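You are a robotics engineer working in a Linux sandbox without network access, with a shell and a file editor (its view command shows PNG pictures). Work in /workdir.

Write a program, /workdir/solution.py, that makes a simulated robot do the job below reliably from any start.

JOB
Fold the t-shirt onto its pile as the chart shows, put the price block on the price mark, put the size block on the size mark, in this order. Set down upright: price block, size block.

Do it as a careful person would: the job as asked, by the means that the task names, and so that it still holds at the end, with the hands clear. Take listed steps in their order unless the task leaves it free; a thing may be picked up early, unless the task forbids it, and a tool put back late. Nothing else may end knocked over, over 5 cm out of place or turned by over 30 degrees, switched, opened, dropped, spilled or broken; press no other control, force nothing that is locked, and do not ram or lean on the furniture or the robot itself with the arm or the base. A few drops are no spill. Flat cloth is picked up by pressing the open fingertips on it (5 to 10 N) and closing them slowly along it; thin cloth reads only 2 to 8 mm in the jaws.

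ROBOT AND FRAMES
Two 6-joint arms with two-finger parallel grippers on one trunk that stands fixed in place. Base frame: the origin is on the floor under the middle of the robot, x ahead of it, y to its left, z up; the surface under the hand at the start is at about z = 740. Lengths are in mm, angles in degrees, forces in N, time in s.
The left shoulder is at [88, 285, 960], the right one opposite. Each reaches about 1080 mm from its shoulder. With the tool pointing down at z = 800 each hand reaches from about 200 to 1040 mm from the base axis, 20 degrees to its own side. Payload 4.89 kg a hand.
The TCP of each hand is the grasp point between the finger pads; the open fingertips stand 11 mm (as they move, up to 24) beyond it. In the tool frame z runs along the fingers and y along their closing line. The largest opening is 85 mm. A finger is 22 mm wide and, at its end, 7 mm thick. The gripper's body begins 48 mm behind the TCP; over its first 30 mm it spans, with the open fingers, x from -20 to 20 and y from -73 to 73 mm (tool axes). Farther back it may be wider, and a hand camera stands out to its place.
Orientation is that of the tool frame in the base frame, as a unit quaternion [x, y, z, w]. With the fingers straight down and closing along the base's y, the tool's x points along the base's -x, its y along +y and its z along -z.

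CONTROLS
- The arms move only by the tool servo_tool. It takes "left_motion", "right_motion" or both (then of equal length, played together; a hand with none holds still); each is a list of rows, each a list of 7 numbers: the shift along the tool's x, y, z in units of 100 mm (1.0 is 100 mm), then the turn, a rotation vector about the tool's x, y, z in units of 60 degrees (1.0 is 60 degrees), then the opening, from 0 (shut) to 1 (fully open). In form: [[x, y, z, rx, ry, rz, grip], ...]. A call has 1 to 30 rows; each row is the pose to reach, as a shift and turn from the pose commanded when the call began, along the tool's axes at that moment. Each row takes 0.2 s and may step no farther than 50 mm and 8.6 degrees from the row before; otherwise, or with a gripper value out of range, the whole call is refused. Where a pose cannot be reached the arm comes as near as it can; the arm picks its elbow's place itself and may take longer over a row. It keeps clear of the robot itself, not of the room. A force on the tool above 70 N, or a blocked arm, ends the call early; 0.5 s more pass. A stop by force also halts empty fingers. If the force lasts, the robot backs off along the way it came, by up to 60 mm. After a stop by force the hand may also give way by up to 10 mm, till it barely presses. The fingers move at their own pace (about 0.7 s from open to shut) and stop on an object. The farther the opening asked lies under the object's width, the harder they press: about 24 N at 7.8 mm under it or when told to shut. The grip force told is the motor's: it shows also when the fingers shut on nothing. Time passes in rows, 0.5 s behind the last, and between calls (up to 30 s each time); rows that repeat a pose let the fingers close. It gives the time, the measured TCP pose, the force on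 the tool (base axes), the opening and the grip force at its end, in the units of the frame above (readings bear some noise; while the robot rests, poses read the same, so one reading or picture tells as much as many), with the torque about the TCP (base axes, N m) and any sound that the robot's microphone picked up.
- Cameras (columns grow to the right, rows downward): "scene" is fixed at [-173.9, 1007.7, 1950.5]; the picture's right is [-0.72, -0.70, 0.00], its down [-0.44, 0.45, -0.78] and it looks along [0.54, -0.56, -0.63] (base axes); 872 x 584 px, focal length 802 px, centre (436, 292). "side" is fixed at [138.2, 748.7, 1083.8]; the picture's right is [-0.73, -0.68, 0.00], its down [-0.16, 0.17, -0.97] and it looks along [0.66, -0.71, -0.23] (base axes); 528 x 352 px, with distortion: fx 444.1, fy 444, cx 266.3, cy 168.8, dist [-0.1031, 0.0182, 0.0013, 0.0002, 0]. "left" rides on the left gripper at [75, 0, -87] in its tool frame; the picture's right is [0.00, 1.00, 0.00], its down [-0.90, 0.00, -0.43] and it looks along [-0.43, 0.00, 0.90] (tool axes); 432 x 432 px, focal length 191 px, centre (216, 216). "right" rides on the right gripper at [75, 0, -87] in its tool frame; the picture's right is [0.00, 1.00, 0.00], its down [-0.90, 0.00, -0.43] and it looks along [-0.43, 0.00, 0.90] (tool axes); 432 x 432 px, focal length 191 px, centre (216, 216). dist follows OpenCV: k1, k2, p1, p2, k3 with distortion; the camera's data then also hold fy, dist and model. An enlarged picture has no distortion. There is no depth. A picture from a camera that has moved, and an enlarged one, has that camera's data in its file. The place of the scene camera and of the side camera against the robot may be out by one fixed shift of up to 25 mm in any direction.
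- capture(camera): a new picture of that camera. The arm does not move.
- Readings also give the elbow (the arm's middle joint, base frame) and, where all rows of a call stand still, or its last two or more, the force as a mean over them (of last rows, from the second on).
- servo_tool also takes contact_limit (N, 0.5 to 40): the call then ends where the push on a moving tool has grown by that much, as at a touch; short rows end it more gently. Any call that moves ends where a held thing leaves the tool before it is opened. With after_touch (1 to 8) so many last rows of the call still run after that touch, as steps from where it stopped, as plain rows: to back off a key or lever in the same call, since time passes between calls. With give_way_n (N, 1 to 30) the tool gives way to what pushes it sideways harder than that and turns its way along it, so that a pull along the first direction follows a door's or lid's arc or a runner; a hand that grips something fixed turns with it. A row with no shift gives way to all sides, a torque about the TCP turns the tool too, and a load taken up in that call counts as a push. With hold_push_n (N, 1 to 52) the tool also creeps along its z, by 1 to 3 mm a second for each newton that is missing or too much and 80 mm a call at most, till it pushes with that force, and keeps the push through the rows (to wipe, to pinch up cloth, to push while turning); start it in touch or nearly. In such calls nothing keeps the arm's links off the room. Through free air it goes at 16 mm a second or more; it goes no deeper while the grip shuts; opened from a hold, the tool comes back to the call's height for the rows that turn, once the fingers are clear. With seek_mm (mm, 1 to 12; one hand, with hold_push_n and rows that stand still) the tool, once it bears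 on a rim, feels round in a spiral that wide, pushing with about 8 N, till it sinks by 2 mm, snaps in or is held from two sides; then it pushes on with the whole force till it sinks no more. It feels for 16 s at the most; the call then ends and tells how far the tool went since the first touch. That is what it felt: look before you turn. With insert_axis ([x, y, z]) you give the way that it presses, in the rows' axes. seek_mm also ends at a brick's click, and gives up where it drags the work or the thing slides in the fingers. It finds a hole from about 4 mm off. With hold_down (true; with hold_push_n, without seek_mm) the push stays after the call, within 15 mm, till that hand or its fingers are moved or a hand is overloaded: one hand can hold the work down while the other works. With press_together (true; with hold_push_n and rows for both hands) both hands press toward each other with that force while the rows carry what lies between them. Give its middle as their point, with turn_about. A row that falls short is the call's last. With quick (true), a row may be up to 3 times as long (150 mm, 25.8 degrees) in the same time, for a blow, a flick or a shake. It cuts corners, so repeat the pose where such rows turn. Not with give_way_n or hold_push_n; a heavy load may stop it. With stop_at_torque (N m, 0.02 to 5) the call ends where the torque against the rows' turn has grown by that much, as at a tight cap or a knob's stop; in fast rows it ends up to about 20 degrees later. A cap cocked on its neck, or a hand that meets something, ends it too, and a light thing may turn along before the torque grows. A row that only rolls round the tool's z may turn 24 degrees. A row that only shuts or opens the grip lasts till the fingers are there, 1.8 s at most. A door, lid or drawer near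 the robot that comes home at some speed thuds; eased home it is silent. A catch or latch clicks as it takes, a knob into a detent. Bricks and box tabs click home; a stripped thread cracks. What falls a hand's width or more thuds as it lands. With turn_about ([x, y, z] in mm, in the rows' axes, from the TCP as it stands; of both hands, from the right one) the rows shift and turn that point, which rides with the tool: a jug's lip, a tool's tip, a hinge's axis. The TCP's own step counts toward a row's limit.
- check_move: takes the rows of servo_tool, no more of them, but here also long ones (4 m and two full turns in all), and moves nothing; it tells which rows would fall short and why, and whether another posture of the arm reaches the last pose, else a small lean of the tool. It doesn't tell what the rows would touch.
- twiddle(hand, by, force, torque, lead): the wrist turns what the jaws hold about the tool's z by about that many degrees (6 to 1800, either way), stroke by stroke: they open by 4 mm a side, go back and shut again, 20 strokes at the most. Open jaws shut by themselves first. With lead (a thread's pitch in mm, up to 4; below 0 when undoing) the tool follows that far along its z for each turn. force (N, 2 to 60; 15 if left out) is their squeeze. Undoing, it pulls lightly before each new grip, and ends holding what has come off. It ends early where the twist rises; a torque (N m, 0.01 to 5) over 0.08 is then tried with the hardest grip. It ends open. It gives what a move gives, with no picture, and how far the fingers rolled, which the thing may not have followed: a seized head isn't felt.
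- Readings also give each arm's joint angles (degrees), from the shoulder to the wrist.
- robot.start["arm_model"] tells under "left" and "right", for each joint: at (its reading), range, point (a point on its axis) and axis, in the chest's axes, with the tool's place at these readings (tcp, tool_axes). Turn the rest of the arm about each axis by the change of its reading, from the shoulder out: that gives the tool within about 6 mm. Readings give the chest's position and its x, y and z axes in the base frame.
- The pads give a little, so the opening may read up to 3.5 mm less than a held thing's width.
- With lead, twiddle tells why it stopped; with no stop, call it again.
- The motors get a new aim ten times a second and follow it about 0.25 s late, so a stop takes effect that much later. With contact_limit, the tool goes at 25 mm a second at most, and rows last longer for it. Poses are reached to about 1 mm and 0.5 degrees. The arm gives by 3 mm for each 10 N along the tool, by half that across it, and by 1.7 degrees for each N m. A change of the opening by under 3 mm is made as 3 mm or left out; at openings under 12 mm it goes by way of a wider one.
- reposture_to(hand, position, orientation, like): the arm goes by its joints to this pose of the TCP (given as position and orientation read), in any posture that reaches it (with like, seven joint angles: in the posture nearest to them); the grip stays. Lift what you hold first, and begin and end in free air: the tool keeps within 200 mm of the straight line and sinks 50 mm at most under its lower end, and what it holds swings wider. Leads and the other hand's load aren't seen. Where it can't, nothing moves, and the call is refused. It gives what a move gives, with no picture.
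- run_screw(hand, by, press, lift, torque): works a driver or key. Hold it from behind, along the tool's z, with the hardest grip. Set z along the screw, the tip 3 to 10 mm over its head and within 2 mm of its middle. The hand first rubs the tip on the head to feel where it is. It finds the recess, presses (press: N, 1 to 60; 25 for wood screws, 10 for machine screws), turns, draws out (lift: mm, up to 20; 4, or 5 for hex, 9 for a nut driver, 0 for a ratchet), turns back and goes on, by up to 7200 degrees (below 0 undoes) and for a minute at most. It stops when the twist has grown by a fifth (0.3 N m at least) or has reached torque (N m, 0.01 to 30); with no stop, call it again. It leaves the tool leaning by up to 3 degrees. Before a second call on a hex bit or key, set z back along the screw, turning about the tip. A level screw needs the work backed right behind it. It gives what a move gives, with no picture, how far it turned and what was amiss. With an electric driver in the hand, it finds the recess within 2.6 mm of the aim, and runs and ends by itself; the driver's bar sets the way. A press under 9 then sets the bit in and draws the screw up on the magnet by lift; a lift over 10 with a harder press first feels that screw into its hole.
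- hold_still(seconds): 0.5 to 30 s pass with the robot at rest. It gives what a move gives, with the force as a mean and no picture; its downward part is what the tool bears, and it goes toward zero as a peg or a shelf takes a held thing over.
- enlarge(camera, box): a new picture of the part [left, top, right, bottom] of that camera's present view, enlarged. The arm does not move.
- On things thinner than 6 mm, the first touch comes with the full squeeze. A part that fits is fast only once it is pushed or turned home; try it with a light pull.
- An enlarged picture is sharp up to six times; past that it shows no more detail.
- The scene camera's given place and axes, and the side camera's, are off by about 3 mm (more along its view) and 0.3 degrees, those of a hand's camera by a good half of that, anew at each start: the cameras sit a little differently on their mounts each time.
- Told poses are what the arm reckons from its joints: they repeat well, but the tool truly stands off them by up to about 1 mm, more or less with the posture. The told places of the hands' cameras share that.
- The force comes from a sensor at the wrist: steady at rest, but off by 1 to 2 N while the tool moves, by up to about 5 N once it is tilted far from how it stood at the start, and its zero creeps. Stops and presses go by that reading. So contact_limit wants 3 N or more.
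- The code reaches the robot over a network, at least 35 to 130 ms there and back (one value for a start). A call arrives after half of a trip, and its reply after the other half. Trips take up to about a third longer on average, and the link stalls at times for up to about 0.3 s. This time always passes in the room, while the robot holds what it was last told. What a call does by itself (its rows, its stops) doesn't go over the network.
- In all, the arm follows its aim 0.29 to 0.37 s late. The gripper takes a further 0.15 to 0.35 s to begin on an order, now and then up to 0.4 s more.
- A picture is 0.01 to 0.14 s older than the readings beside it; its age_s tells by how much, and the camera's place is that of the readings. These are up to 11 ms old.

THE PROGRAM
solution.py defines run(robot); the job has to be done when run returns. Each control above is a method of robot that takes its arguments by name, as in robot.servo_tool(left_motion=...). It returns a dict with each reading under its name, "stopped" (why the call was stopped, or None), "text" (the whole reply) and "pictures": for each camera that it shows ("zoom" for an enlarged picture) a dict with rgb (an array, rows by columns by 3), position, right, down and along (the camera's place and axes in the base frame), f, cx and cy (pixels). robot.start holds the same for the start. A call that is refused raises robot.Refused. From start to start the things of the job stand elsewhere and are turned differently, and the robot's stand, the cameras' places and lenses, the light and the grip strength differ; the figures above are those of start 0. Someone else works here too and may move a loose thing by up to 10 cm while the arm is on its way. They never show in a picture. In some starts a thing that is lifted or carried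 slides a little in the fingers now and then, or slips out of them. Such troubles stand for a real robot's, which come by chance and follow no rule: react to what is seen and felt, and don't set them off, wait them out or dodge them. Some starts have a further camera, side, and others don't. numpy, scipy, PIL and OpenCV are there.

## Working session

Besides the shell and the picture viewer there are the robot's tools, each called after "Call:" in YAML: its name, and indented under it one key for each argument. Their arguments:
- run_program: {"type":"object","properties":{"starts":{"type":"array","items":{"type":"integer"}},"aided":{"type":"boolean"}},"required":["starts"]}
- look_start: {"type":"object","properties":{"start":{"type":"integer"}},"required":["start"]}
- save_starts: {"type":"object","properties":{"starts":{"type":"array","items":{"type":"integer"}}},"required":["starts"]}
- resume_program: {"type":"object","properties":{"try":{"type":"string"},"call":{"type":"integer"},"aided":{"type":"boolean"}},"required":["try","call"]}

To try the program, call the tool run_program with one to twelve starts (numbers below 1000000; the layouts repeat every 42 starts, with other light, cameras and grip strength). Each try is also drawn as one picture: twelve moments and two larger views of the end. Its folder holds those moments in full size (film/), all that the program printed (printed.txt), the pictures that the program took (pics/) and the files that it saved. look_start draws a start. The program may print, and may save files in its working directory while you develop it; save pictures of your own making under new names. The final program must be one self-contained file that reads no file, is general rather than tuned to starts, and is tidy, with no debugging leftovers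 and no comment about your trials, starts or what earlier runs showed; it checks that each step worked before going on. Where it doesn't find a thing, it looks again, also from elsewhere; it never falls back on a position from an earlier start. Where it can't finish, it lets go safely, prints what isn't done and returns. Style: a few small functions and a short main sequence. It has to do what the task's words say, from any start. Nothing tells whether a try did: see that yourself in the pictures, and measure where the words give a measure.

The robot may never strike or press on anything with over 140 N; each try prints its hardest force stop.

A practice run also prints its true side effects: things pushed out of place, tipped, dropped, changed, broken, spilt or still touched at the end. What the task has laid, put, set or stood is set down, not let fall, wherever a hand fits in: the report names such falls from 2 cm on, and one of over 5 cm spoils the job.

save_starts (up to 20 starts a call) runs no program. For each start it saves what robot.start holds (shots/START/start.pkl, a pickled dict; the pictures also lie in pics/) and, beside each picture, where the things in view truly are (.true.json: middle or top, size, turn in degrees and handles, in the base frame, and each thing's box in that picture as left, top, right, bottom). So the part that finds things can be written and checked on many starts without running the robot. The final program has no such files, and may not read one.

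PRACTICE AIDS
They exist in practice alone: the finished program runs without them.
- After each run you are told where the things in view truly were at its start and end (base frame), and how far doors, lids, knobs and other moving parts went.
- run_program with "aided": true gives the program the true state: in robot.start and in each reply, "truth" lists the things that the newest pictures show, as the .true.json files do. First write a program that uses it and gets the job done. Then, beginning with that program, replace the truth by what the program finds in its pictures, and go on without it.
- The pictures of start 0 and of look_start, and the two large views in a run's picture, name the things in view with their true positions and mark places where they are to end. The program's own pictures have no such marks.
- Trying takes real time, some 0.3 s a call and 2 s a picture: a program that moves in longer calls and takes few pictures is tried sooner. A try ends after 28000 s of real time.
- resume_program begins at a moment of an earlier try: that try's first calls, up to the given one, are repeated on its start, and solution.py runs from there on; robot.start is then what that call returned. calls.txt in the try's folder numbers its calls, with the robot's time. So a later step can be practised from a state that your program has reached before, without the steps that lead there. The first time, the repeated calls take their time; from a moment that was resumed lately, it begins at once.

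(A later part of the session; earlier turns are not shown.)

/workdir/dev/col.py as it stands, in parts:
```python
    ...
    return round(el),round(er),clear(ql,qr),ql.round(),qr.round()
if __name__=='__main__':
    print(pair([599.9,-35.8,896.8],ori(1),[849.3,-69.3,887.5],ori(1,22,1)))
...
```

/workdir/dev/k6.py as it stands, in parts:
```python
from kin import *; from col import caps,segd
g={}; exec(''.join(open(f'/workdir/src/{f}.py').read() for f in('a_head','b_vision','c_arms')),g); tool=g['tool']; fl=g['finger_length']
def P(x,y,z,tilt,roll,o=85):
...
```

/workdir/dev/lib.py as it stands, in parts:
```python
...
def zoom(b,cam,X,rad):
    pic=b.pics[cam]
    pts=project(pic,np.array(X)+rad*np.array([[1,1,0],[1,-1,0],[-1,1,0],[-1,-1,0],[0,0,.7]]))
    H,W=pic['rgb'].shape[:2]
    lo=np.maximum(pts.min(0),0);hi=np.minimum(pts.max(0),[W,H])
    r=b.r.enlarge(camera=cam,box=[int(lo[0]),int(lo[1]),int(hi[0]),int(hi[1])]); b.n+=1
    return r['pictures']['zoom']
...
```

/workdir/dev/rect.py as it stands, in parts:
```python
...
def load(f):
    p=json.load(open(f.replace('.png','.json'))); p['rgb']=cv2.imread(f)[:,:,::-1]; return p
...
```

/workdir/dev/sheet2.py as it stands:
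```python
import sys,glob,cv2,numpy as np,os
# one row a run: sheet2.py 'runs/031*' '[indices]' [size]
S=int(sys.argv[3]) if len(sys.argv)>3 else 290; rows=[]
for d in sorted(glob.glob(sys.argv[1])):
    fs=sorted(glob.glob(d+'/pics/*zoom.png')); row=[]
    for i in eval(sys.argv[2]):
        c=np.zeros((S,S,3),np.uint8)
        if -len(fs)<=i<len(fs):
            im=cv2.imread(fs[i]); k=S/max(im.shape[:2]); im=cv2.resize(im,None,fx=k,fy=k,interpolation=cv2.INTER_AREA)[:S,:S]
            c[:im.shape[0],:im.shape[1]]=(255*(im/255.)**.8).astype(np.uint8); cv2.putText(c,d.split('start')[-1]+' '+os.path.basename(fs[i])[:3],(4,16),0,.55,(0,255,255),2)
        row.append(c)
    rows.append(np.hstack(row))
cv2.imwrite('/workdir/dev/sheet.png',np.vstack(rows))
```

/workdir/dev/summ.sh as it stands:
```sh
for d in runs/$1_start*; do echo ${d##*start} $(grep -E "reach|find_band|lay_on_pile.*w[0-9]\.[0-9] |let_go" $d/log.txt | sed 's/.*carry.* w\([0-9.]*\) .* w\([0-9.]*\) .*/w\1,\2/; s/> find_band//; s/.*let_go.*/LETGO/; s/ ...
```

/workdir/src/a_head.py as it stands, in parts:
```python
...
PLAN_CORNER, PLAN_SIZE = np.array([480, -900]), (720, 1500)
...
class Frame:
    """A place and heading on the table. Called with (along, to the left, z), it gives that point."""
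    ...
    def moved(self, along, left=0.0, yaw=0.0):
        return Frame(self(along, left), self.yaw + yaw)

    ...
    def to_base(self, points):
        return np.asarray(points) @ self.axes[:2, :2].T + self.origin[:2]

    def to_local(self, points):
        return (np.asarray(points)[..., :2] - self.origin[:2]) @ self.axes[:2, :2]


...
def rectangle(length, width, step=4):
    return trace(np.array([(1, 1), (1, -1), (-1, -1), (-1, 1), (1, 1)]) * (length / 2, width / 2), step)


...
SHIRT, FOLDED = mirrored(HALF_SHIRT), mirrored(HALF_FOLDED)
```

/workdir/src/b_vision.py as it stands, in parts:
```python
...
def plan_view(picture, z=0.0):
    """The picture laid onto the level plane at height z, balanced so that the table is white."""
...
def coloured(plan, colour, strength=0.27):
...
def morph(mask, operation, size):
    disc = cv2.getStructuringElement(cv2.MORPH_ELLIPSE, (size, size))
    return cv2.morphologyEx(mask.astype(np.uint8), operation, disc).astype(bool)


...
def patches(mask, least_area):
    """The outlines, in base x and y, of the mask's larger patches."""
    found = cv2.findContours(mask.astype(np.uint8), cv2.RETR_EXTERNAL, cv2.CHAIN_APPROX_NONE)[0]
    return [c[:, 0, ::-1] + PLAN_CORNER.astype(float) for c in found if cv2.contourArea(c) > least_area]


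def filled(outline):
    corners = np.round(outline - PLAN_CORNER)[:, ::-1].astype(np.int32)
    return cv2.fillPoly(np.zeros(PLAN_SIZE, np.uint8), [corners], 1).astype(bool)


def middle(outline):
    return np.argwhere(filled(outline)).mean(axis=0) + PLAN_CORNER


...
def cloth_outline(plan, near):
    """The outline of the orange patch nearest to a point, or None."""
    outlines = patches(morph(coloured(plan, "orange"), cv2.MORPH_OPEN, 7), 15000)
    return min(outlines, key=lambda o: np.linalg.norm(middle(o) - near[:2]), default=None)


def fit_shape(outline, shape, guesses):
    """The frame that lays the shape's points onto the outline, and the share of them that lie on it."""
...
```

View /workdir/dev/t.png

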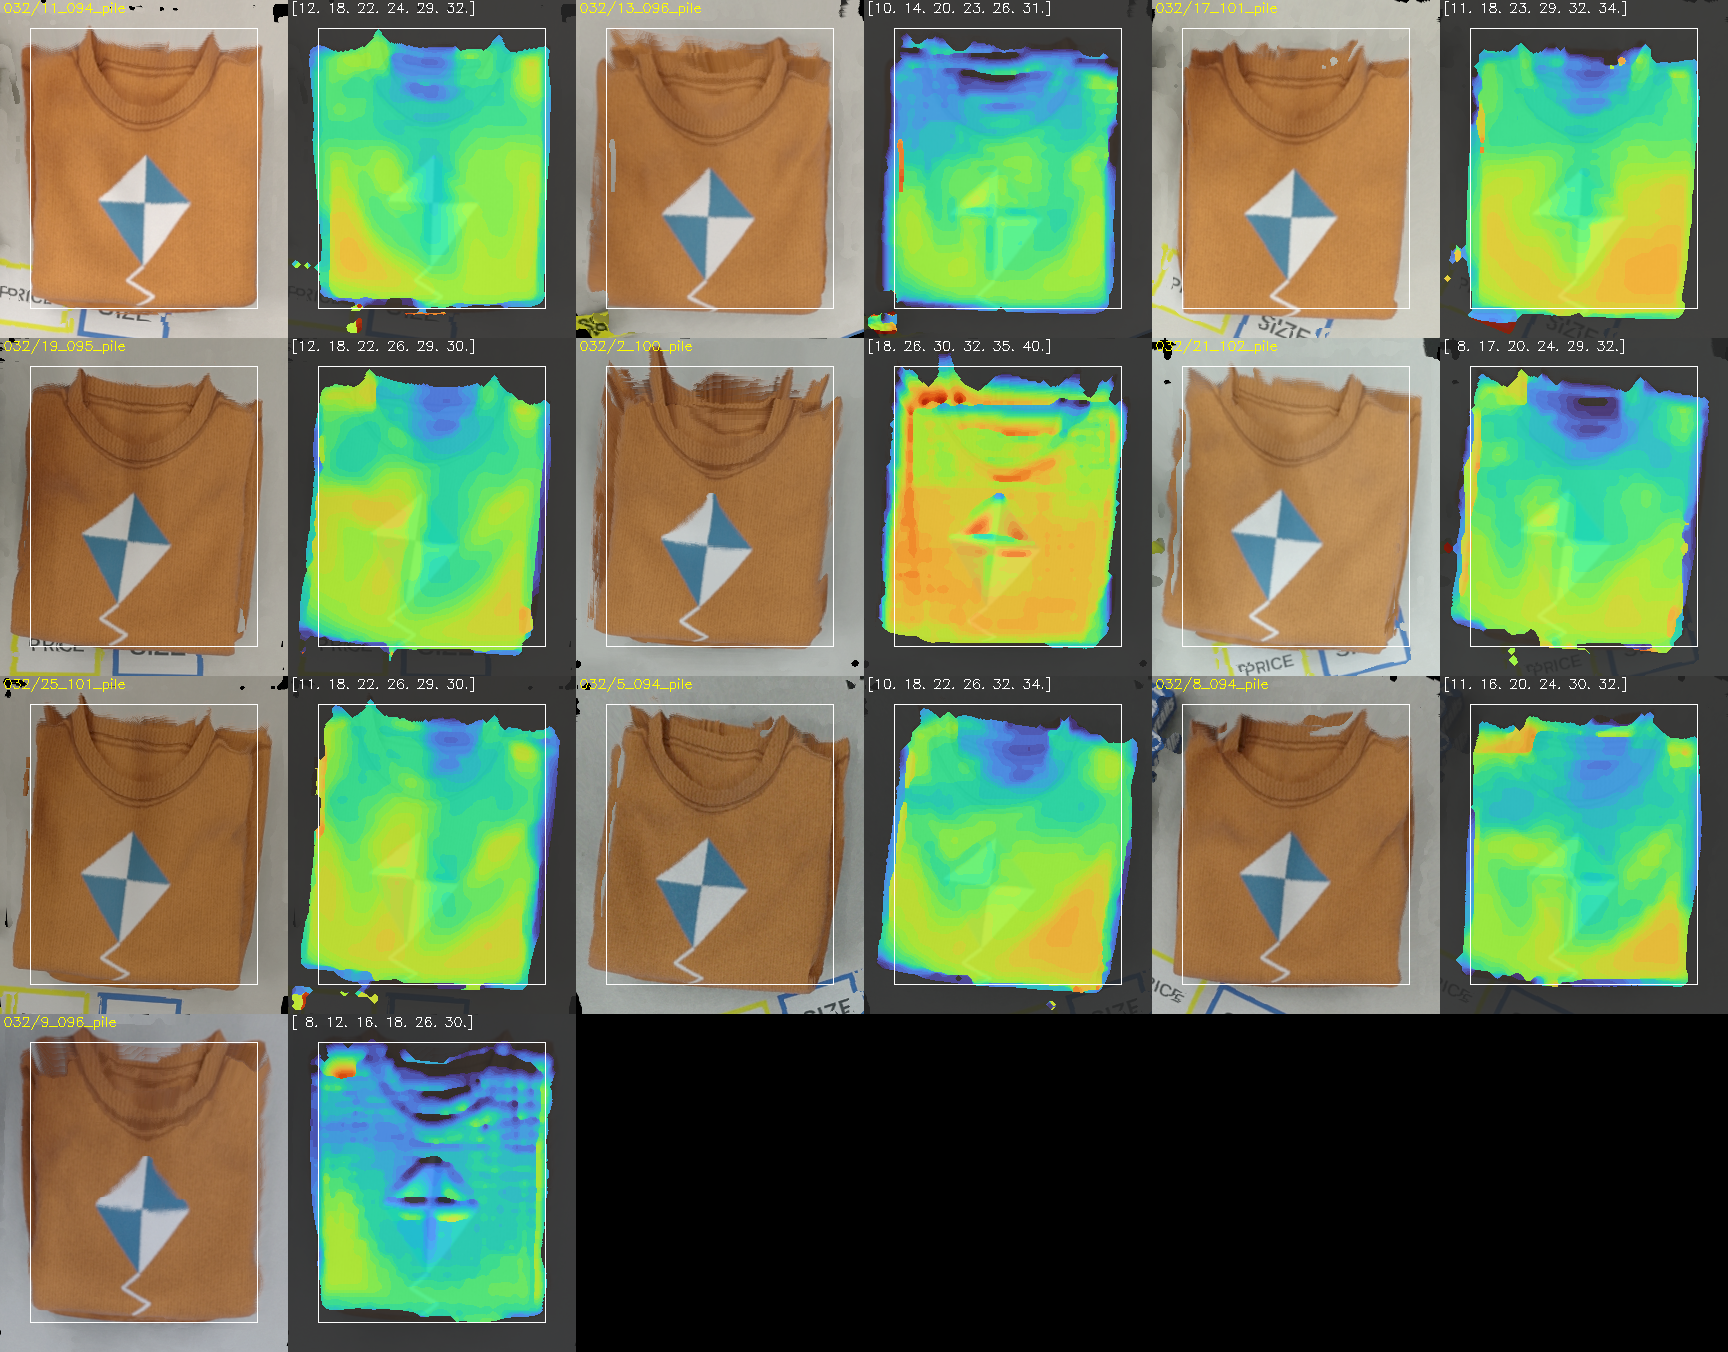

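```bash
cd /workdir; for s in 11 13 17 19 21 8; do echo == $s; grep -B4 "let_go" runs/032_start$s/log.txt | cut -c1-150; done; python3 dev/sheet2.py 'runs/032_start[25]*' '[0,1,2,3,4]' 330; cp dev/sheet.png dev/s1.png; python3 dev/sheet2.py 'runs/032_start1[37]*' '[0,1,2,3,4]' 330; python3 -c "
import cv2,numpy as np; cv2.imwrite('dev/sheet.png',np.vstack([cv2.imread('dev/s1.png')[330:],cv2.imread('dev/sheet.png')]))"
```

```text
== 11
  > find_block F(896,374,177.4)
[99] approach<pick_up t=186 | l [897 377 809] e[ 0.2 -0.2  0.3] F[-0.3 -0.1  0.1] w77.2 f0.0 
[100] pick_up<set_block t=189 | l [897 377 774] e[0.4 0.1 0.4] F[-0.5  0.1  0. ] w77.2 f0.0 
[101] pick_up<set_block t=190 | l [897 377 774] e[0.4 0.1 0.3] F[-0.6  0.1 -0.1] w0.0 f25.3 
[102] let_go<recovering t=193 | l [897 378 834] e[0.6 0.5 0.2] F[-1.  -0.2 -0.6] w21.9 f0.1 | r [ 602 -521 1062] e[-0.3 -0.8 -0.3] F[-0.8  0.  -0.6] w
== 13
  > find_block F(716,252,26.1)
[114] approach<pick_up t=204 | l [712 250 812] e[-0.5  0.1 -0.5] F[0.5 0.1 0.4] w50.0 f0.1 
[115] pick_up<set_block t=206 | l [712 250 777] e[-0.2  0.2  0. ] F[ 1.6 -0.2  0.9] w50.0 f0.1 
[116] pick_up<set_block t=208 | l [712 250 777] e[-0.2  0.2  0. ] F[ 1.8 -0.2  0.7] w0.0 f22.1 
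[117] let_go<recovering t=211 | l [712 250 837] e[-0.4  0.1 -0.7] F[ 0.4  0.  -1. ] w22.0 f0.1 | r [ 601 -520 1061] e[ 1.1 -0.3  0.8] F[ 0.2  0.1 -0.3
== 17
[119] approach<pick_up t=218 | l [824 334 809] e[ 0.1 -0.3  0.1] F[-0.2 -0.1  0.8] w77.2 f0.2 
[120] pick_up<set_block t=220 | l [824 334 774] e[-0.1 -0.1 -0.1] F[-0.4  0.   0.9] w77.2 f0.0 
[121] pick_up<set_block t=222 | l [824 334 774] e[-0.1 -0.1  0. ] F[-0.1  0.1  1. ] w54.9 f23.2 
[122] put_down<set_block t=224 | l [824 334 890] e[180.3 241.8 101. ] F[-0.4 -0.2  0.8] w17.1 f1.6 stopped in row 5 (left hand): the held thing left t
[123] let_go<recovering t=226 | l [824 334 950] e[ 0.   0.2 -0.2] F[-0.2 -0.2  0.2] w38.8 f0.1 | r [ 599 -520 1060] e[-0.7 -0.1  0. ] F[-0.6 -0.1  0.2
== 19
  > find_block F(780,310,154.7)
[100] approach<pick_up t=184 | l [782 313 809] e[ 0.4 -0.5 -0.2] F[-1.2  0.6 -0.3] w77.1 f0.1 
[101] pick_up<set_block t=187 | l [782 313 774] e[ 0.4 -0.5  0. ] F[-1.   0.  -0.3] w77.1 f0.0 
[102] pick_up<set_block t=188 | l [782 313 774] e[ 0.4 -0.5  0. ] F[-0.7 -0.2 -0.3] w0.0 f20.7 
[103] let_go<recovering t=191 | l [782 313 834] e[-0.2 -0.6 -0.3] F[-1.1  0.7 -0.9] w22.0 f0.0 | r [ 600 -520 1061] e[0.5 0.1 0.6] F[-0.1  0.1  0.1] w
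== 21
[119] capture left
  > find_block F(725,323,133.2)
[120] approach<pick_up t=212 | l [723 321 809] e[0.6 0.4 0.3] F[-0.6  0.3 -0.3] w76.8 f0.2 
[121] pick_up<set_block t=214 | l [723 321 788] e[ 0.7  0.2 14.1] F[-0.3 -0.4  1.6] w77.2 f0.4 stopped in row 7 (left hand): the force on the tool cha
[122] let_go<recovering t=216 | l [723 321 848] e[-0.3  0.1 -0.4] F[-0.7 -0.1 -0.9] w85.2 f0.0 | r [ 600 -520 1059] e[ 0.4  0.  -0.8] F[-0.6  0.7 -0.4
== 8
  > find_block F(783,302,177.4)
[99] approach<pick_up t=188 | l [779 302 813] e[-0.3  0.3  0.7] F[ 0.1 -0.2 -0.5] w50.4 f0.0 
[100] pick_up<set_block t=191 | l [779 302 778] e[0.3 0.1 0.1] F[0.  0.6 0.1] w50.4 f0.1 
[101] pick_up<set_block t=193 | l [779 302 778] e[ 0.3 -0.   0.1] F[-0.3  0.5  0.1] w0.0 f32.6 
[102] let_go<recovering t=195 | l [779 302 838] e[-0.4  0.2  0.7] F[-0.1  0.5 -0.2] w22.1 f0.1 | r [ 599 -520 1060] e[-0.6  0.5 -0.1] F[-0.1 -0.2  0.2
```

View /workdir/dev/sheet.png

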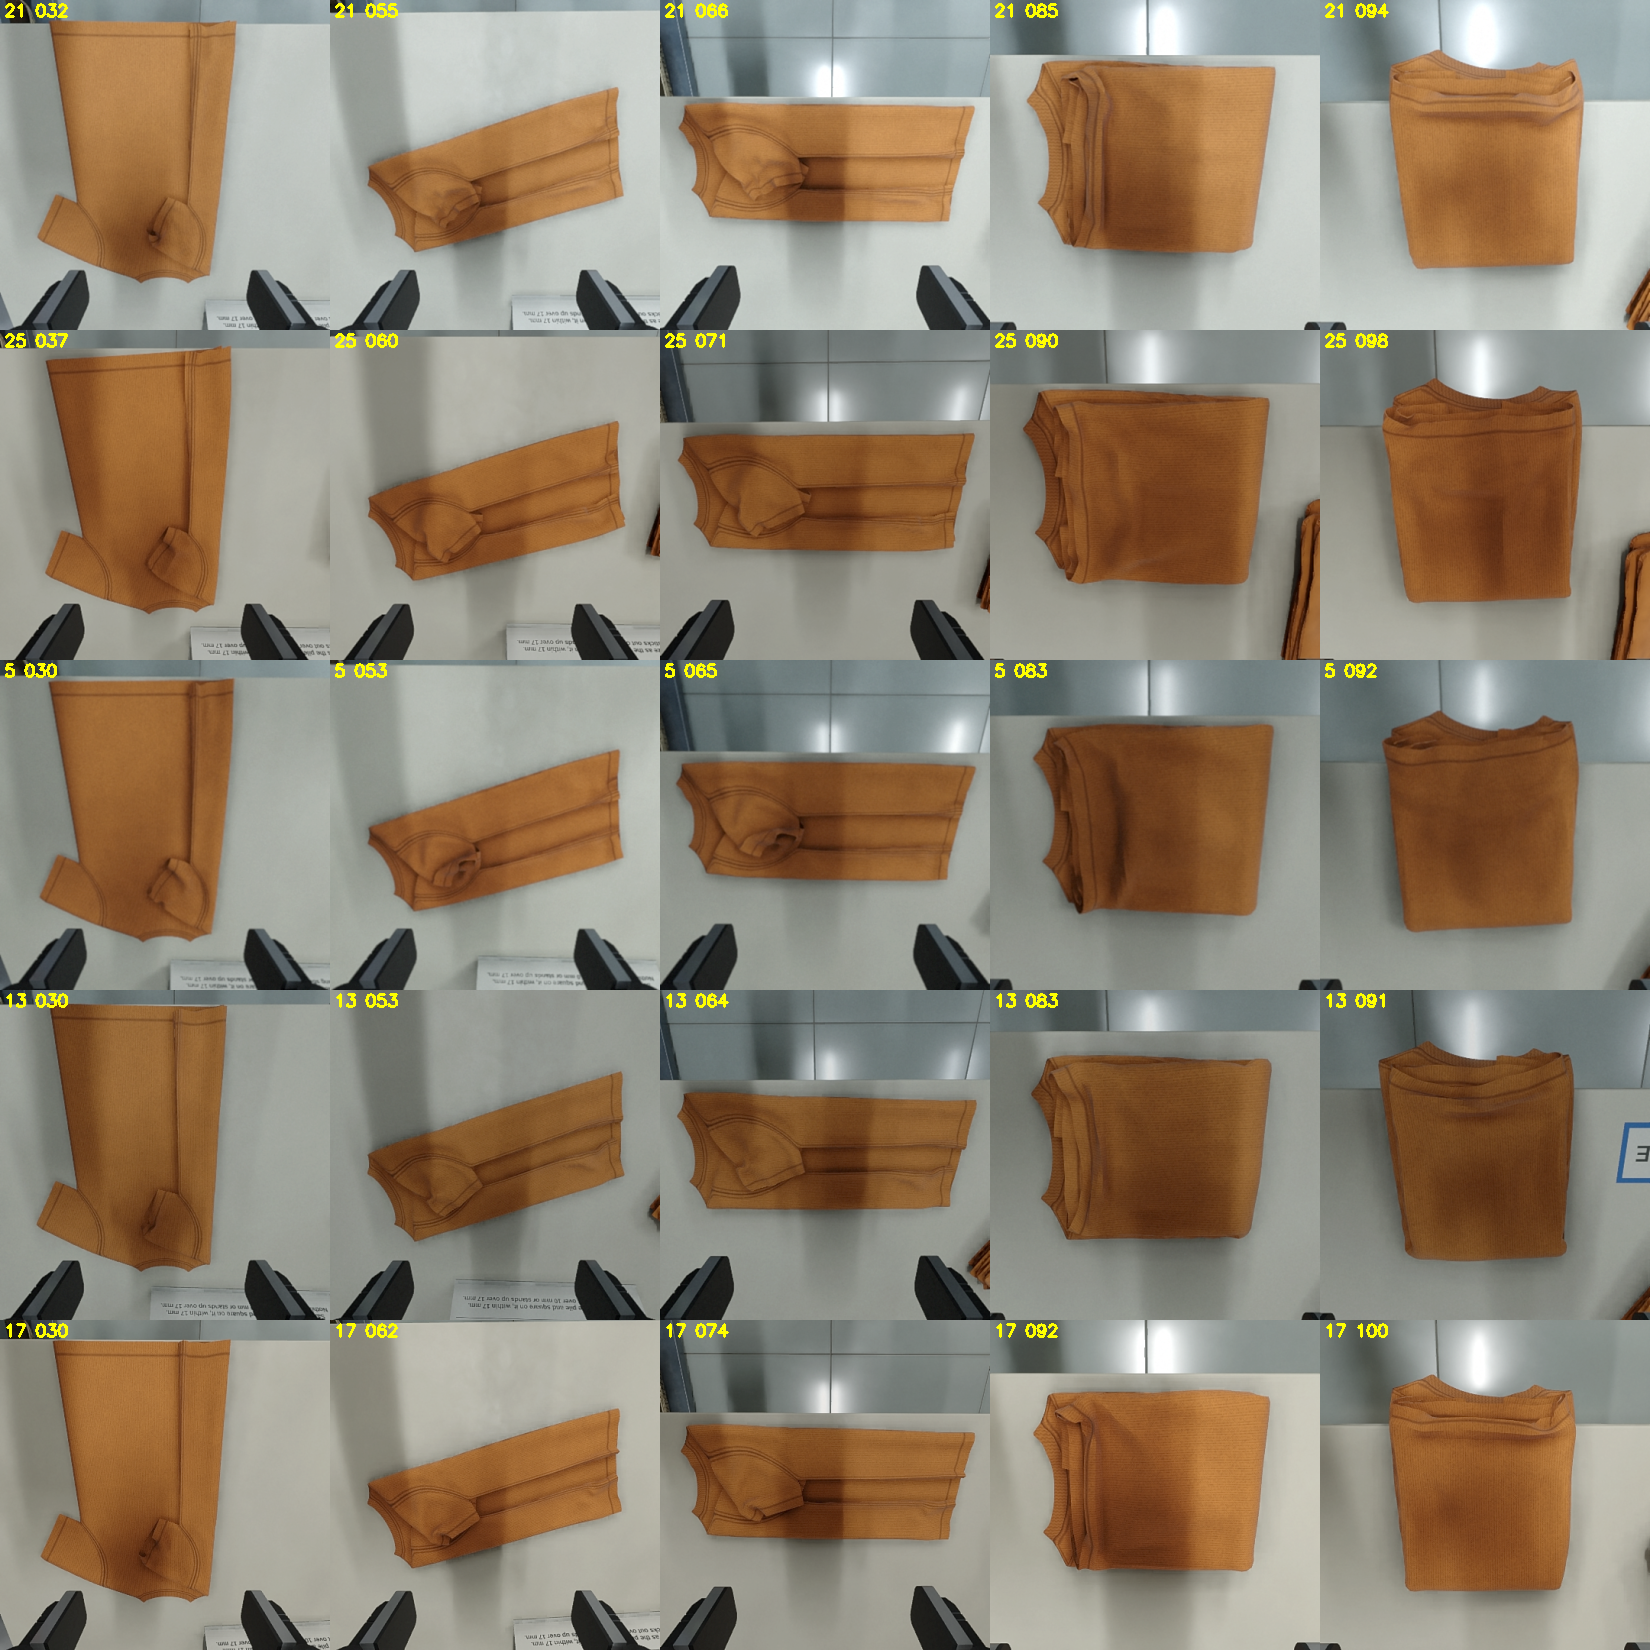

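```bash
cd /workdir; sed -n '/^\[11[3-9]\]/,$p' runs/032_start17/log.txt | cut -c1-230 | grep -v "^\[1[0-9]*\] capture"; for s in 11 13 19 8 21; do echo $s $(grep -E "find_block|let_go" runs/032_start$s/log.txt | sed 's/.*let_go.*/LETGO/; s/> find_block//'); done; cat runs/032_start17/printed.txt; ls runs/032_start17 runs/032_start17/film
```

```text
[113] make_way<look t=212 | l [ 609  192 1040] e[ 0.2 -0.7 -0.2] F[-0.3  0.3 -0.3] w85.2 f0.1 
   truth 835.0 [[843, 199, 818], [856, 152, 813], [745, 186, 815], [792, 90, 811]] [847.0, 177.0, 810.0]
  > stands_at True
[115] make_way<look t=214 | l [ 778  286 1040] e[ 0.9 -0.5 -0.2] F[ 0.   0.6 -0.1] w85.2 f0.0 
   truth 835.0 [[843, 199, 818], [856, 152, 813], [745, 186, 815], [792, 90, 811]] [847.0, 177.0, 810.0]
  > find_block F(829,330,49.6)
  > find_block None
  > plan_grasp ((270 10) F(647,93,-247.3))
[117] approach<pick_up t=216 | l [827 332 864] e[ 0.9 -0.1 -0.3] F[-0.1  0.   0.8] w85.2 f0.0 
   truth 835.0 [[843, 199, 818], [856, 152, 813], [745, 186, 815], [792, 90, 811]] [847.0, 177.0, 810.0]
  > find_block F(826,332,49.4)
[119] approach<pick_up t=218 | l [824 334 809] e[ 0.1 -0.3  0.1] F[-0.2 -0.1  0.8] w77.2 f0.2 
[120] pick_up<set_block t=220 | l [824 334 774] e[-0.1 -0.1 -0.1] F[-0.4  0.   0.9] w77.2 f0.0 
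[121] pick_up<set_block t=222 | l [824 334 774] e[-0.1 -0.1  0. ] F[-0.1  0.1  1. ] w54.9 f23.2 
[122] put_down<set_block t=224 | l [824 334 890] e[180.3 241.8 101. ] F[-0.4 -0.2  0.8] w17.1 f1.6 stopped in row 5 (left hand): the held thing left the tool; the commanded pose is now the measured one
[123] let_go<recovering t=226 | l [824 334 950] e[ 0.   0.2 -0.2] F[-0.2 -0.2  0.2] w38.8 f0.1 | r [ 599 -520 1060] e[-0.7 -0.1  0. ] F[-0.6 -0.1  0.2] w85.2 f0.0 
[124] make_way<look t=228 | r [ 599 -520 1000] e[-0.6 -0.1  0.1] F[-0.4 -0.3  0.2] w85.2 f0.1 
[125] make_way<look t=230 | l [ 637   92 1040] e[-0.1 -0.7  0.2] F[0.4 0.5 0.1] w85.2 f0.0 
   truth 835.0 [[843, 199, 818], [856, 152, 813], [745, 186, 815], [792, 90, 811]] [847.0, 177.0, 810.0]
  > stands_at False
  > find_block F(826,329,48.8)
  > find_block F(621,191,90.0)
  > plan_grasp ((270 10) F(647,93,-247.3))
[127] approach<pick_up t=233 | l [824 331 864] e[ 0.4 -0.  -0.1] F[-0.4  0.   0.5] w85.2 f0.0 
   truth 835.0 [[843, 199, 818], [856, 152, 813], [745, 186, 815], [792, 90, 811]] [847.0, 177.0, 810.0]
  > find_block F(826,331,47.9)
[129] approach<pick_up t=234 | l [824 334 808] e[ 0.5 -0.3 -0.5] F[-0.1 -0.2  1. ] w77.2 f0.1 
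[130] pick_up<set_block t=237 | l [824 334 773] e[ 0.2  0.  -0.6] F[-0.5  0.1  0.9] w77.2 f0.0 
[131] pick_up<set_block t=239 | l [824 334 774] e[ 0.2  0.  -0.1] F[-0.5  0.2  1.1] w54.9 f22.5 
[132] put_down<set_block t=244 | l [644  91 789] e[ 0.2 -0.3 -0.1] F[ 0.4  0.1 -1.1] w54.9 f22.9 
[133] put_down<set_block t=246 | l [644  91 776] e[ 0.3 -0.6 11.5] F[ 0.4 -0.1  0.2] w54.9 f22.6 stopped in row 6 (left hand): the force on the tool changed by as much as was asked; the commanded pose now lies on the row's line, a
[134] put_down<set_block t=247 | l [644  91 776] e[-0.1  0.   0. ] F[-0.1  0.2  0. ] w66.0 f0.0 
[135] put_down<set_block t=248 | l [644  92 896] e[0.  0.5 0.2] F[-0.1  0.8 -0.3] w66.0 f0.0 
[136] make_way<look t=250 | l [ 638   94 1040] e[0.5 0.7 0.5] F[ 0.1  0.2 -0.1] w84.9 f0.0 
   truth 835.0 [[843, 199, 818], [856, 152, 813], [745, 186, 815], [792, 90, 811]] [847.0, 177.0, 810.0]
  > stands_at True
[138] make_way<look t=251 | l [ 609  194 1040] e[-0.1  0.8 -0.2] F[ 0.4  0.3 -0.2] w84.9 f0.1 
   truth 835.0 [[843, 199, 818], [856, 152, 813], [745, 186, 815], [792, 90, 811]] [847.0, 177.0, 810.0]
  > stands_at True
wall 1018
11 F(898,372,0.0) F(725,362,132.3) F(896,374,177.4) LETGO F(940,333,176.6) F(725,362,130.6) F(938,335,176.0) F(725,362,131.2) None F(725,363,132.0)
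13 F(786,253,83.9) F(717,253,26.6) F(784,254,83.7) F(717,253,26.6) None F(716,252,26.1) LETGO F(810,271,27.2) F(654,93,90.0) F(810,271,26.6)
19 F(778,311,155.0) F(946,308,119.2) F(780,310,154.7) LETGO F(862,319,153.4) F(946,308,119.5) F(863,317,153.4) F(946,309,119.4) None F(944,307,119.7)
8 F(784,301,0.0) F(870,308,172.9) F(783,302,177.4) LETGO F(749,356,180.0) F(870,307,171.6) F(749,354,-0.0) F(871,308,172.2) None F(872,308,171.9)
21 F(821,296,8.1) F(726,325,132.5) F(825,297,7.6) F(726,325,132.7) None F(725,323,133.2) LETGO F(691,373,131.5) F(646,195,77.2) F(690,370,131.2)
runs/032_start17:
calls.txt
film
film.png
log.txt
pics
printed.txt
scan_101_pile.pkl
solution.py

runs/032_start17/film:
00_0s.png
01_20s.png
02_39s.png
03_56s.png
04_74s.png
05_95s.png
06_108s.png
07_129s.png
08_154s.png
09_184s.png
10_220s.png
11_251s.png
```

View /workdir/runs/032_start17/film.png

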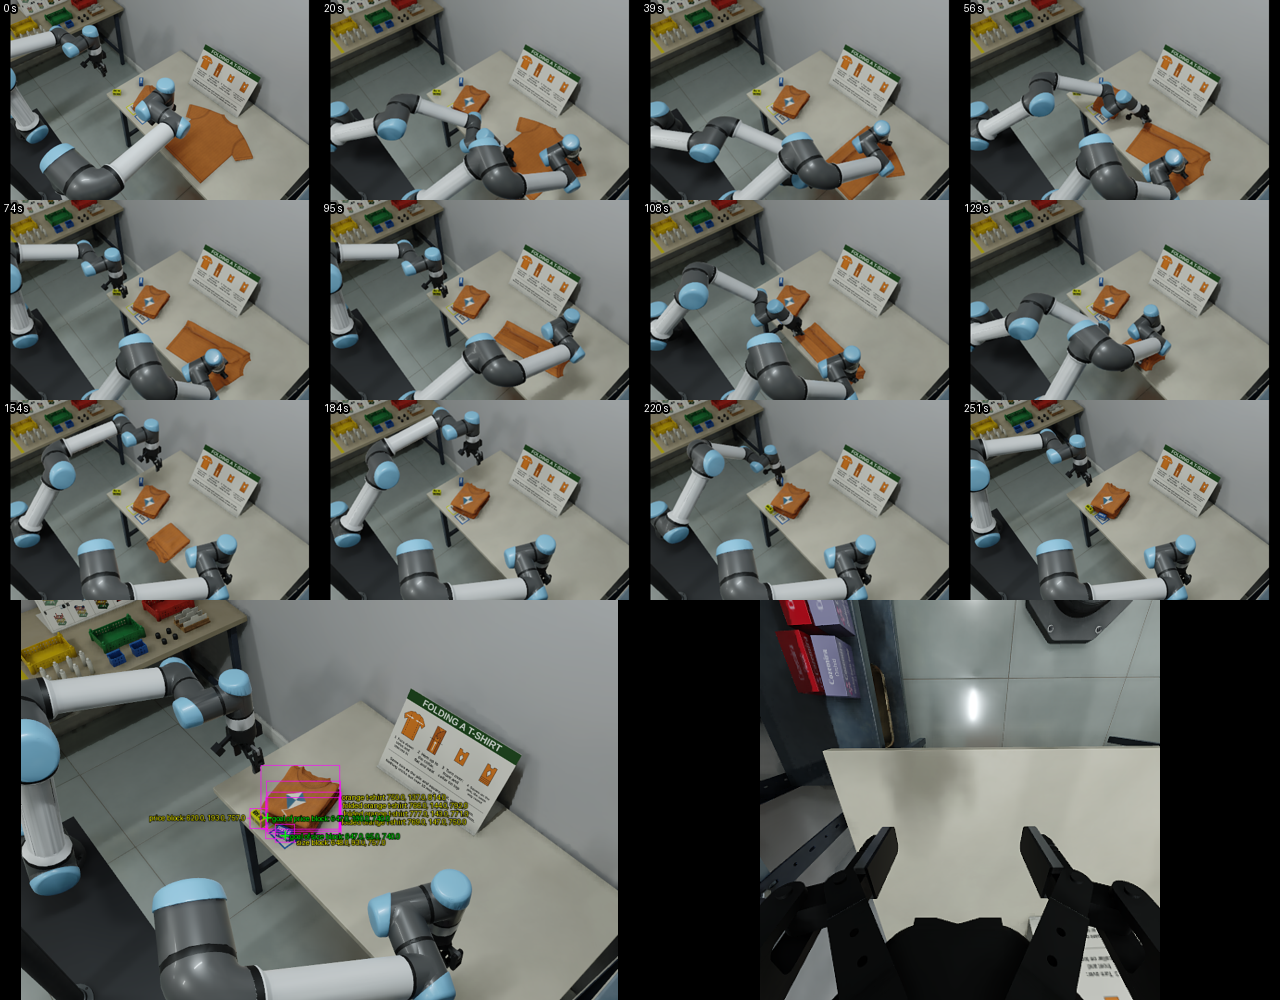

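```bash
cd /workdir; for d in runs/031* runs/032*; do echo ${d#runs/} $(grep truth $d/log.txt | tail -1 | cut -c10-16) $(grep "reach" $d/log.txt | tail -1); done; python3 - <<'E'
import json,glob
f=sorted(glob.glob('/workdir/shots/3/*/*.true.json')+glob.glob('/workdir/shots/3/*.true.json'))
print(f[:3]); 
for t in json.load(open(f[0])) if isinstance(json.load(open(f[0])),list) else json.load(open(f[0])).get('things',[]): print(json.dumps(t)[:420])
E
```

```text
031_start10 834.0 [ reach [99, 85, 101, 96]
031_start19 837.0 [ reach [90, 86, 100, 98]
031_start25 787.0 [ reach [98, 82, 97, 106]
031_start3 839.0 [ reach [93, 85, 91, 91]
031_start4 832.0 [ reach [96, 85, 96, 98]
031_start6 839.0 [ reach [105, 91, 93, 95]
032_start11 836.0 [ reach [80, 85, 100, 100]
032_start13 835.0 [ reach [83, 94, 90, 92]
032_start17 835.0 [ reach [83, 88, 89, 93]
032_start19 833.0 [ reach [93, 91, 85, 94]
032_start2 833.0 [ reach [81, 85, 89, 92]
032_start21 837.0 [ reach [98, 96, 85, 92]
032_start25 833.0 [ reach [99, 93, 86, 92]
032_start5 836.0 [ reach [100, 98, 85, 87]
032_start8 840.0 [ reach [96, 93, 86, 91]
032_start9 836.0 [ reach [83, 88, 94, 96]
['/workdir/shots/3/pics/000_left.true.json', '/workdir/shots/3/pics/000_right.true.json', '/workdir/shots/3/pics/000_scene.true.json']
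{"name": "orange t-shirt", "centre": [835.0, -262.0, 742.0], "corners": [[608.0, -434.0, 742.0], [956.0, -512.0, 743.0], [944.0, -7.0, 743.0], [600.0, -101.0, 742.0]], "top_z": 748.0, "own_corners": [[608.0, -434.0, 742.0], [600.0, -101.0, 742.0], [944.0, -7.0, 743.0], [956.0, -512.0, 743.0]], "lies_open": 1.0, "neck": [1038.0, -257.0, 742.0], "box": [0, 189, 103, 316]}
{"name": "price block", "centre": [794.0, 312.0, 757.0], "size": [55.0, 28.0, 34.0], "yaw": 150.0, "tilt": 0, "foot_top_z": [740.0, 774.0], "box": [236, 250, 257, 276]}
{"name": "price mark", "top": [647.0, 190.0, 740.0], "size": [84.0, 62.0], "yaw": -90.0}
{"name": "size block", "centre": [657.0, 362.0, 757.0], "size": [55.0, 28.0, 34.0], "yaw": 30.0, "tilt": 0, "foot_top_z": [740.0, 774.0], "box": [260, 201, 284, 230]}
{"name": "size mark", "top": [647.0, 95.0, 740.0], "size": [84.0, 62.0], "yaw": -90.0}
{"name": "folded orange t-shirt", "centre": [827.0, 129.0, 792.0], "size": [189.0, 229.0, 21.0], "yaw": -86.0, "tilt": 0, "foot_top_z": [782.0, 802.0], "box": [141, 244, 212, 313]}
{"name": "folded orange t-shirt", "centre": [840.0, 131.0, 771.0], "size": [189.0, 229.0, 21.0], "yaw": -85.0, "tilt": 0, "foot_top_z": [758.0, 783.0], "box": [139, 241, 213, 301]}
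{"name": "folded orange t-shirt", "centre": [834.0, 134.0, 750.0], "size": [189.0, 229.0, 21.0], "yaw": -88.0, "tilt": 0, "foot_top_z": [738.0, 762.0], "box": [140, 235, 214, 295]}
```

```bash
cd /workdir; python3 dev/sheet2.py 'runs/032_start[258]*' '[-7,-6,-5,-4,-1]' 340
```

```text
(no output)
```

View /workdir/dev/sheet.png

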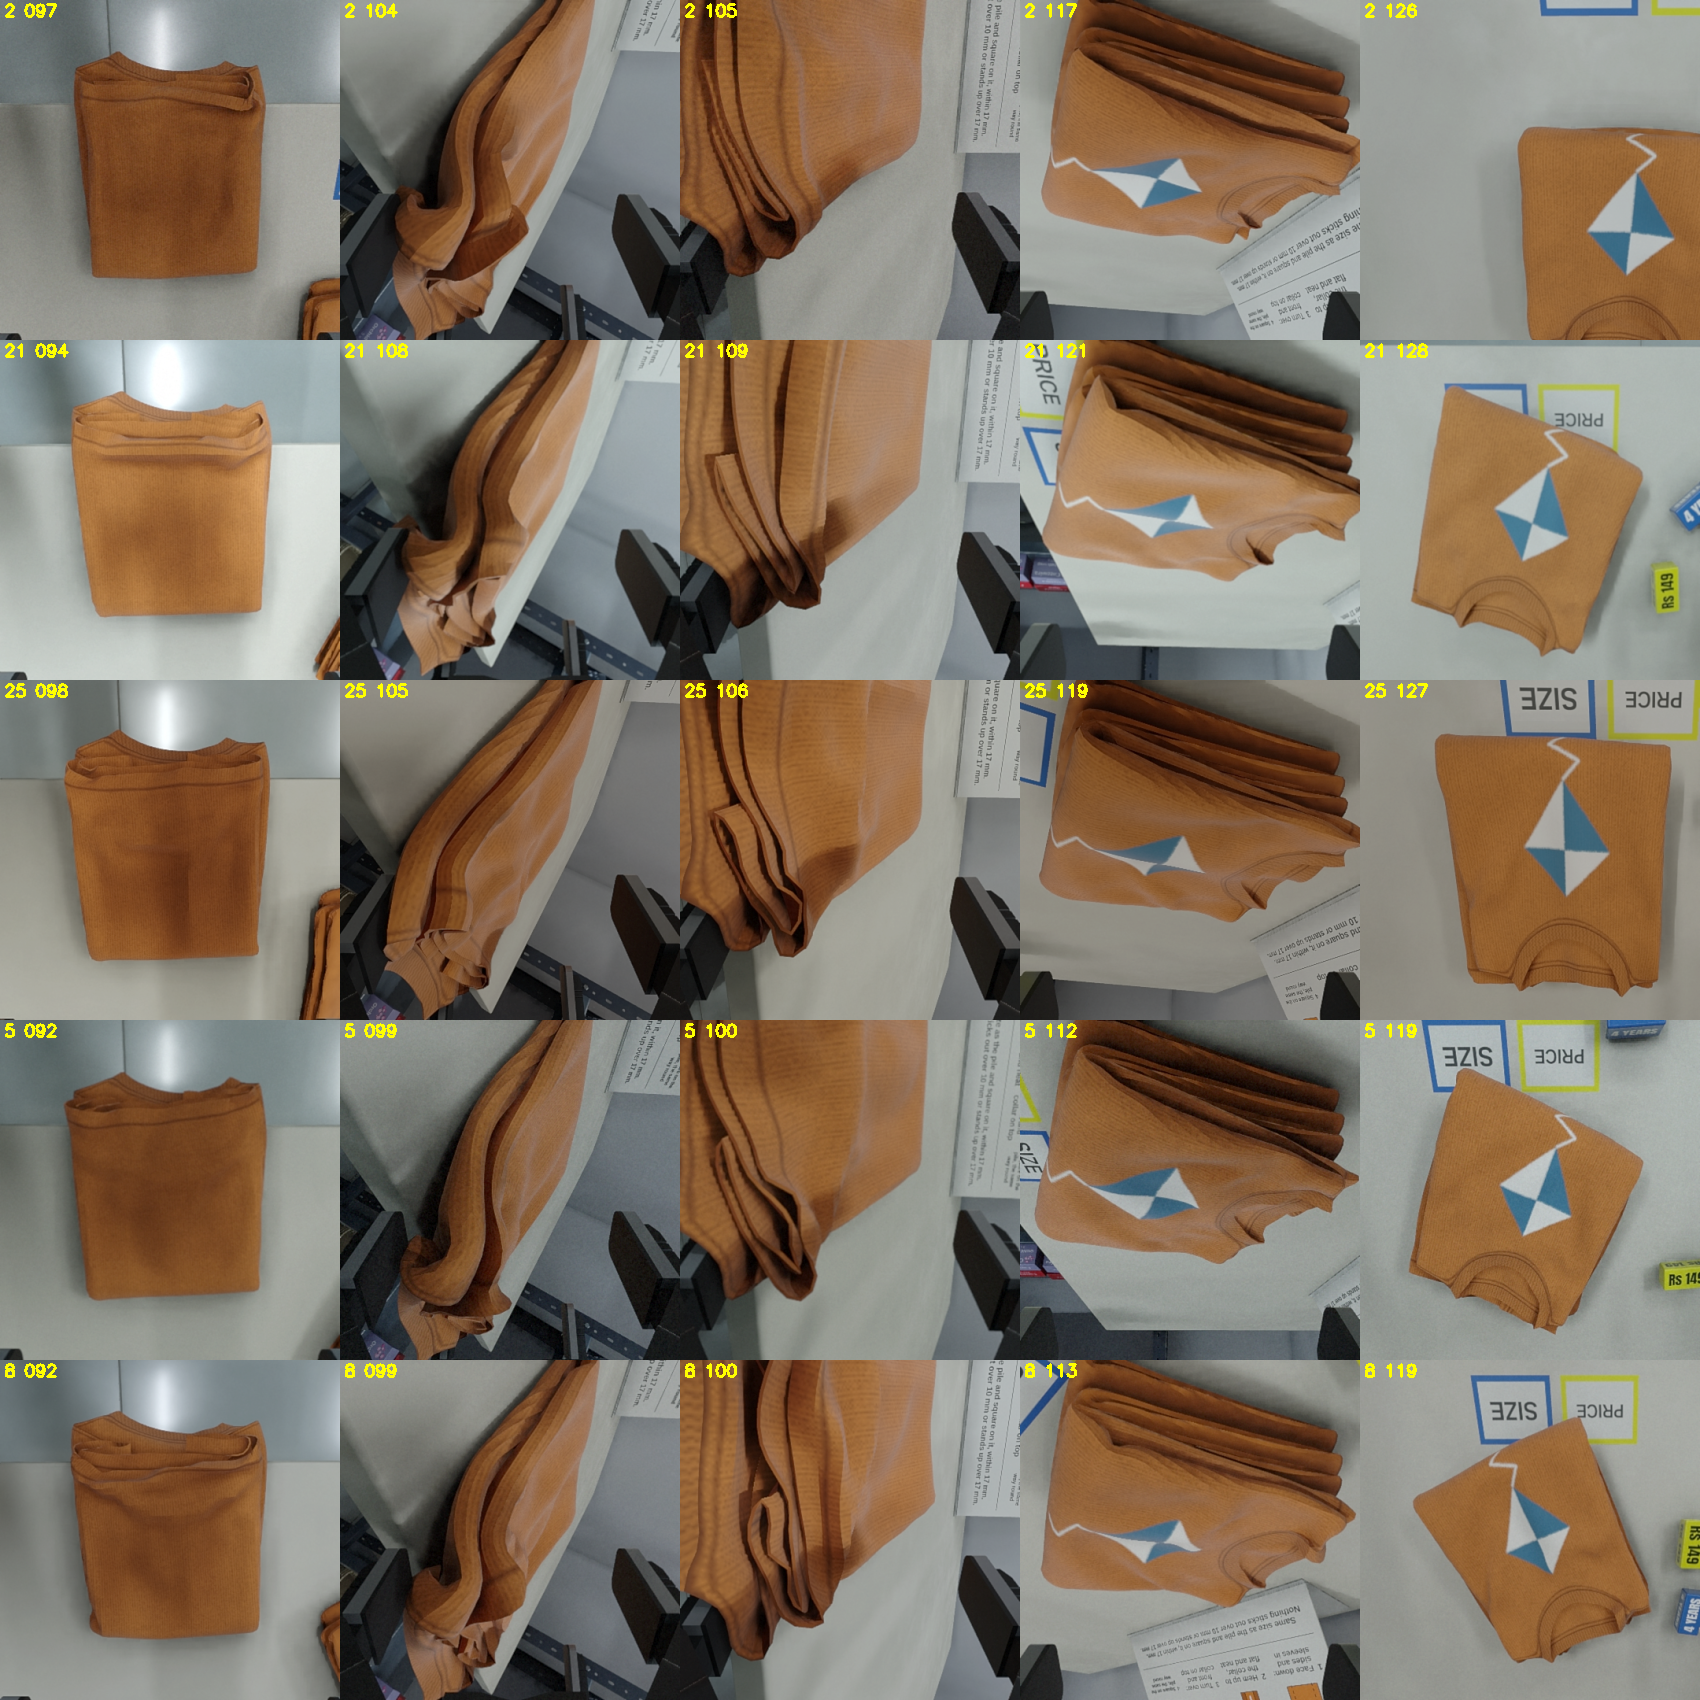

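```bash
cd /workdir/dev; cat > an1.py <<'E'
import glob,json,re,sys,cv2,numpy as np
g={}; exec(''.join(open(f'/workdir/src/{f}.py').read() for f in('a_head','b_vision')),g); globals().update({k:v for k,v in g.items() if k[0]!='_'})
def load(f):
    d=json.load(open(f[:-4]+'.json')); d=d.get('camera',d) if isinstance(d.get('camera'),dict) else d
    p={k:(np.array(v) if isinstance(v,list) else v) for k,v in d.items()}; p['rgb']=cv2.imread(f)[...,::-1]; return p
def edges(o,fr):
    a,l=fr.to_local(o).T; L=a.max()
    fl=(a>a.min()+25)&(a<L-45); s=[np.polyfit(a[fl&h],l[fl&h],1) for h in(l>0,l<0)]
    e=(a<a.min()+25)&(abs(l)<70); f=np.polyfit(l[e],a[e],1)
    return np.degrees([s[0][0],s[1][0],-f[0]])+fr.yaw
if __name__=='__main__':
  tiles=[]
  for d in sorted(glob.glob(sys.argv[1])):
    log=open(d+'/log.txt').read(); m=re.findall(r'pile fold end F\(([-\d]+),([-\d]+),([-\d.]+)\)',log)
    if not m: continue
    fold=Frame([float(v) for v in m[0][:2]],float(m[0][2])); pile=fold.moved(112)
    b=re.findall(r'find_band \(F\(([-\d]+),([-\d]+),(-1[78][-\d.]+)\)',log)[-1]; par=Frame([float(v) for v in b[:2]],float(b[2]))
    R=sorted(glob.glob(d+'/pics/*_right.png'))[-1]; n=int(R.split('/')[-1][:3])
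    e=edges(cloth_outline(plan_view(load(R),14),par(110)),par)+180
    Z=sorted(glob.glob(d+'/pics/*zoom.png'))[-4]; F=[f for f in sorted(glob.glob(d+'/pics/*_left.png')) if f<Z][-1]; p=load(F)
    plan=plan_view(p,82); mask=ndimage.binary_fill_holes(morph(coloured(plan,'orange'),cv2.MORPH_CLOSE,9)); o=min(patches(morph(mask,cv2.MORPH_OPEN,7),15000),key=lambda o:np.linalg.norm(middle(o)-pile.origin[:2]))
    fr,sh=fit_shape(o,FOLDED,[pile]); inner=morph(mask,cv2.MORPH_ERODE,15)
    k=morph(inner&~coloured(plan,'orange'),cv2.MORPH_OPEN,7)&filled(pile.to_base(rectangle(170,130))); P=pile.to_local(np.argwhere(k)+PLAN_CORNER); c=P.mean(0); w,v=np.linalg.eigh(np.cov(P.T)); u=v[:,1]*np.sign(v[0,1])
    print(d.split('/')[-1][:3],d.split('start')[-1].ljust(2),'before: sides %.1f %.1f fold %.1f'%tuple(e),'| after: fit',pile.to_local(fr.origin).round(),'%.1f'%(fr.yaw-pile.yaw),'share %.2f'%sh,'edges',(edges(o,fold)-pile.yaw).round(1),'kite',c.round(),'%.1f'%np.degrees(np.arctan2(u[1],u[0])))
    A,S=np.meshgrid(np.arange(140,-140,-1.),np.arange(120,-120,-1.),indexing='ij'); B=pile.to_base(np.stack([A,S],-1))-PLAN_CORNER
    t=cv2.remap((np.clip(plan*.8,0,1)**.8*255).astype(np.uint8),B[...,1].astype(np.float32),B[...,0].astype(np.float32),1)[...,::-1].copy()
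    for f_,col in((pile,(255,255,255)),(fr,(255,0,0))): cv2.polylines(t,[(np.array([140,120])-pile.to_local(f_.to_base(FOLDED)))[:,::-1].astype(np.int32)],True,col,1)
    cv2.putText(t,d.split('start')[-1],(3,14),0,.5,(0,0,255),2); tiles.append(t)
  while len(tiles)%5: tiles.append(tiles[0]*0)
  cv2.imwrite('t.png',np.vstack([np.hstack(tiles[i:i+5]) for i in range(0,len(tiles),5)]))
E
python3 an1.py '../runs/03[12]*'
```

```text
031 10 before: sides 1.6 -1.1 fold 0.7 | after: fit [ 5. -6.] -3.3 share 0.76 edges [ 0.7 -4.7 -2.9] kite [-24.   4.] -8.5
031 19 before: sides -0.3 1.7 fold 1.1 | after: fit [-6. -4.] 4.9 share 0.78 edges [4.8 3.7 2.3] kite [-31.  -4.] 0.3
031 3  before: sides 0.3 1.6 fold -1.5 | after: fit [ 3. -1.] -0.4 share 0.99 edges [ 0.9  1.6 -0.2] kite [-21.   0.] -3.6
031 4  before: sides -0.5 2.8 fold 0.7 | after: fit [-3. 11.] -4.8 share 0.76 edges [-2.8 -3.7 -1.5] kite [-29.   8.] -6.1
031 6  before: sides 1.2 0.5 fold 1.9 | after: fit [-1. -1.] -2.8 share 0.77 edges [ 1.1 -4.  -3. ] kite [-27.   7.] -9.5
032 11 before: sides 2.5 0.9 fold 2.1 | after: fit [ 1. -0.] 0.4 share 0.97 edges [ 3.4 -1.4 -2.4] kite [-33.  -0.] -1.2
032 13 before: sides 3.8 1.2 fold 1.3 | after: fit [-5.  5.] -1.8 share 0.90 edges [-3.1 -1.8 -2.6] kite [-42.  10.] 0.4
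032 17 before: sides 1.5 2.1 fold 0.4 | after: fit [-7.  2.] -2.3 share 1.00 edges [-2.  -2.8 -2.7] kite [-42.   4.] -0.8
032 19 before: sides -0.3 2.6 fold 2.4 | after: fit [-1.  6.] -4.5 share 1.00 edges [-5.8 -5.3 -4.3] kite [-31.  15.] -5.7
032 2  before: sides 1.4 3.0 fold 2.3 | after: fit [-5.  6.] -4.5 share 1.00 edges [-3.2 -5.4  0.4] kite [-32.  10.] -9.9
032 21 before: sides 2.4 2.3 fold 0.9 | after: fit [2. 4.] -6.2 share 0.89 edges [-6.2 -7.7 -5.7] kite [-31.  18.] -7.3
032 25 before: sides 2.0 0.3 fold 1.6 | after: fit [-0.  4.] -4.5 share 1.00 edges [-5.5 -6.9 -2.7] kite [-31.  16.] -1.7
032 5  before: sides 0.8 2.6 fold 2.9 | after: fit [-1. -3.] -6.1 share 0.95 edges [-7.4 -7.1 -6.5] kite [-37.  16.] -12.7
032 8  before: sides 2.3 2.2 fold 1.5 | after: fit [-4.  2.] -3.1 share 0.98 edges [-3.5 -2.2 -3.2] kite [-32.   9.] -3.5
032 9  before: sides 3.4 1.1 fold 1.8 | after: fit [-2.  1.] -0.1 share 1.00 edges [ 3.3 -0.9  1.1] kite [-29.   2.] -7.2
```

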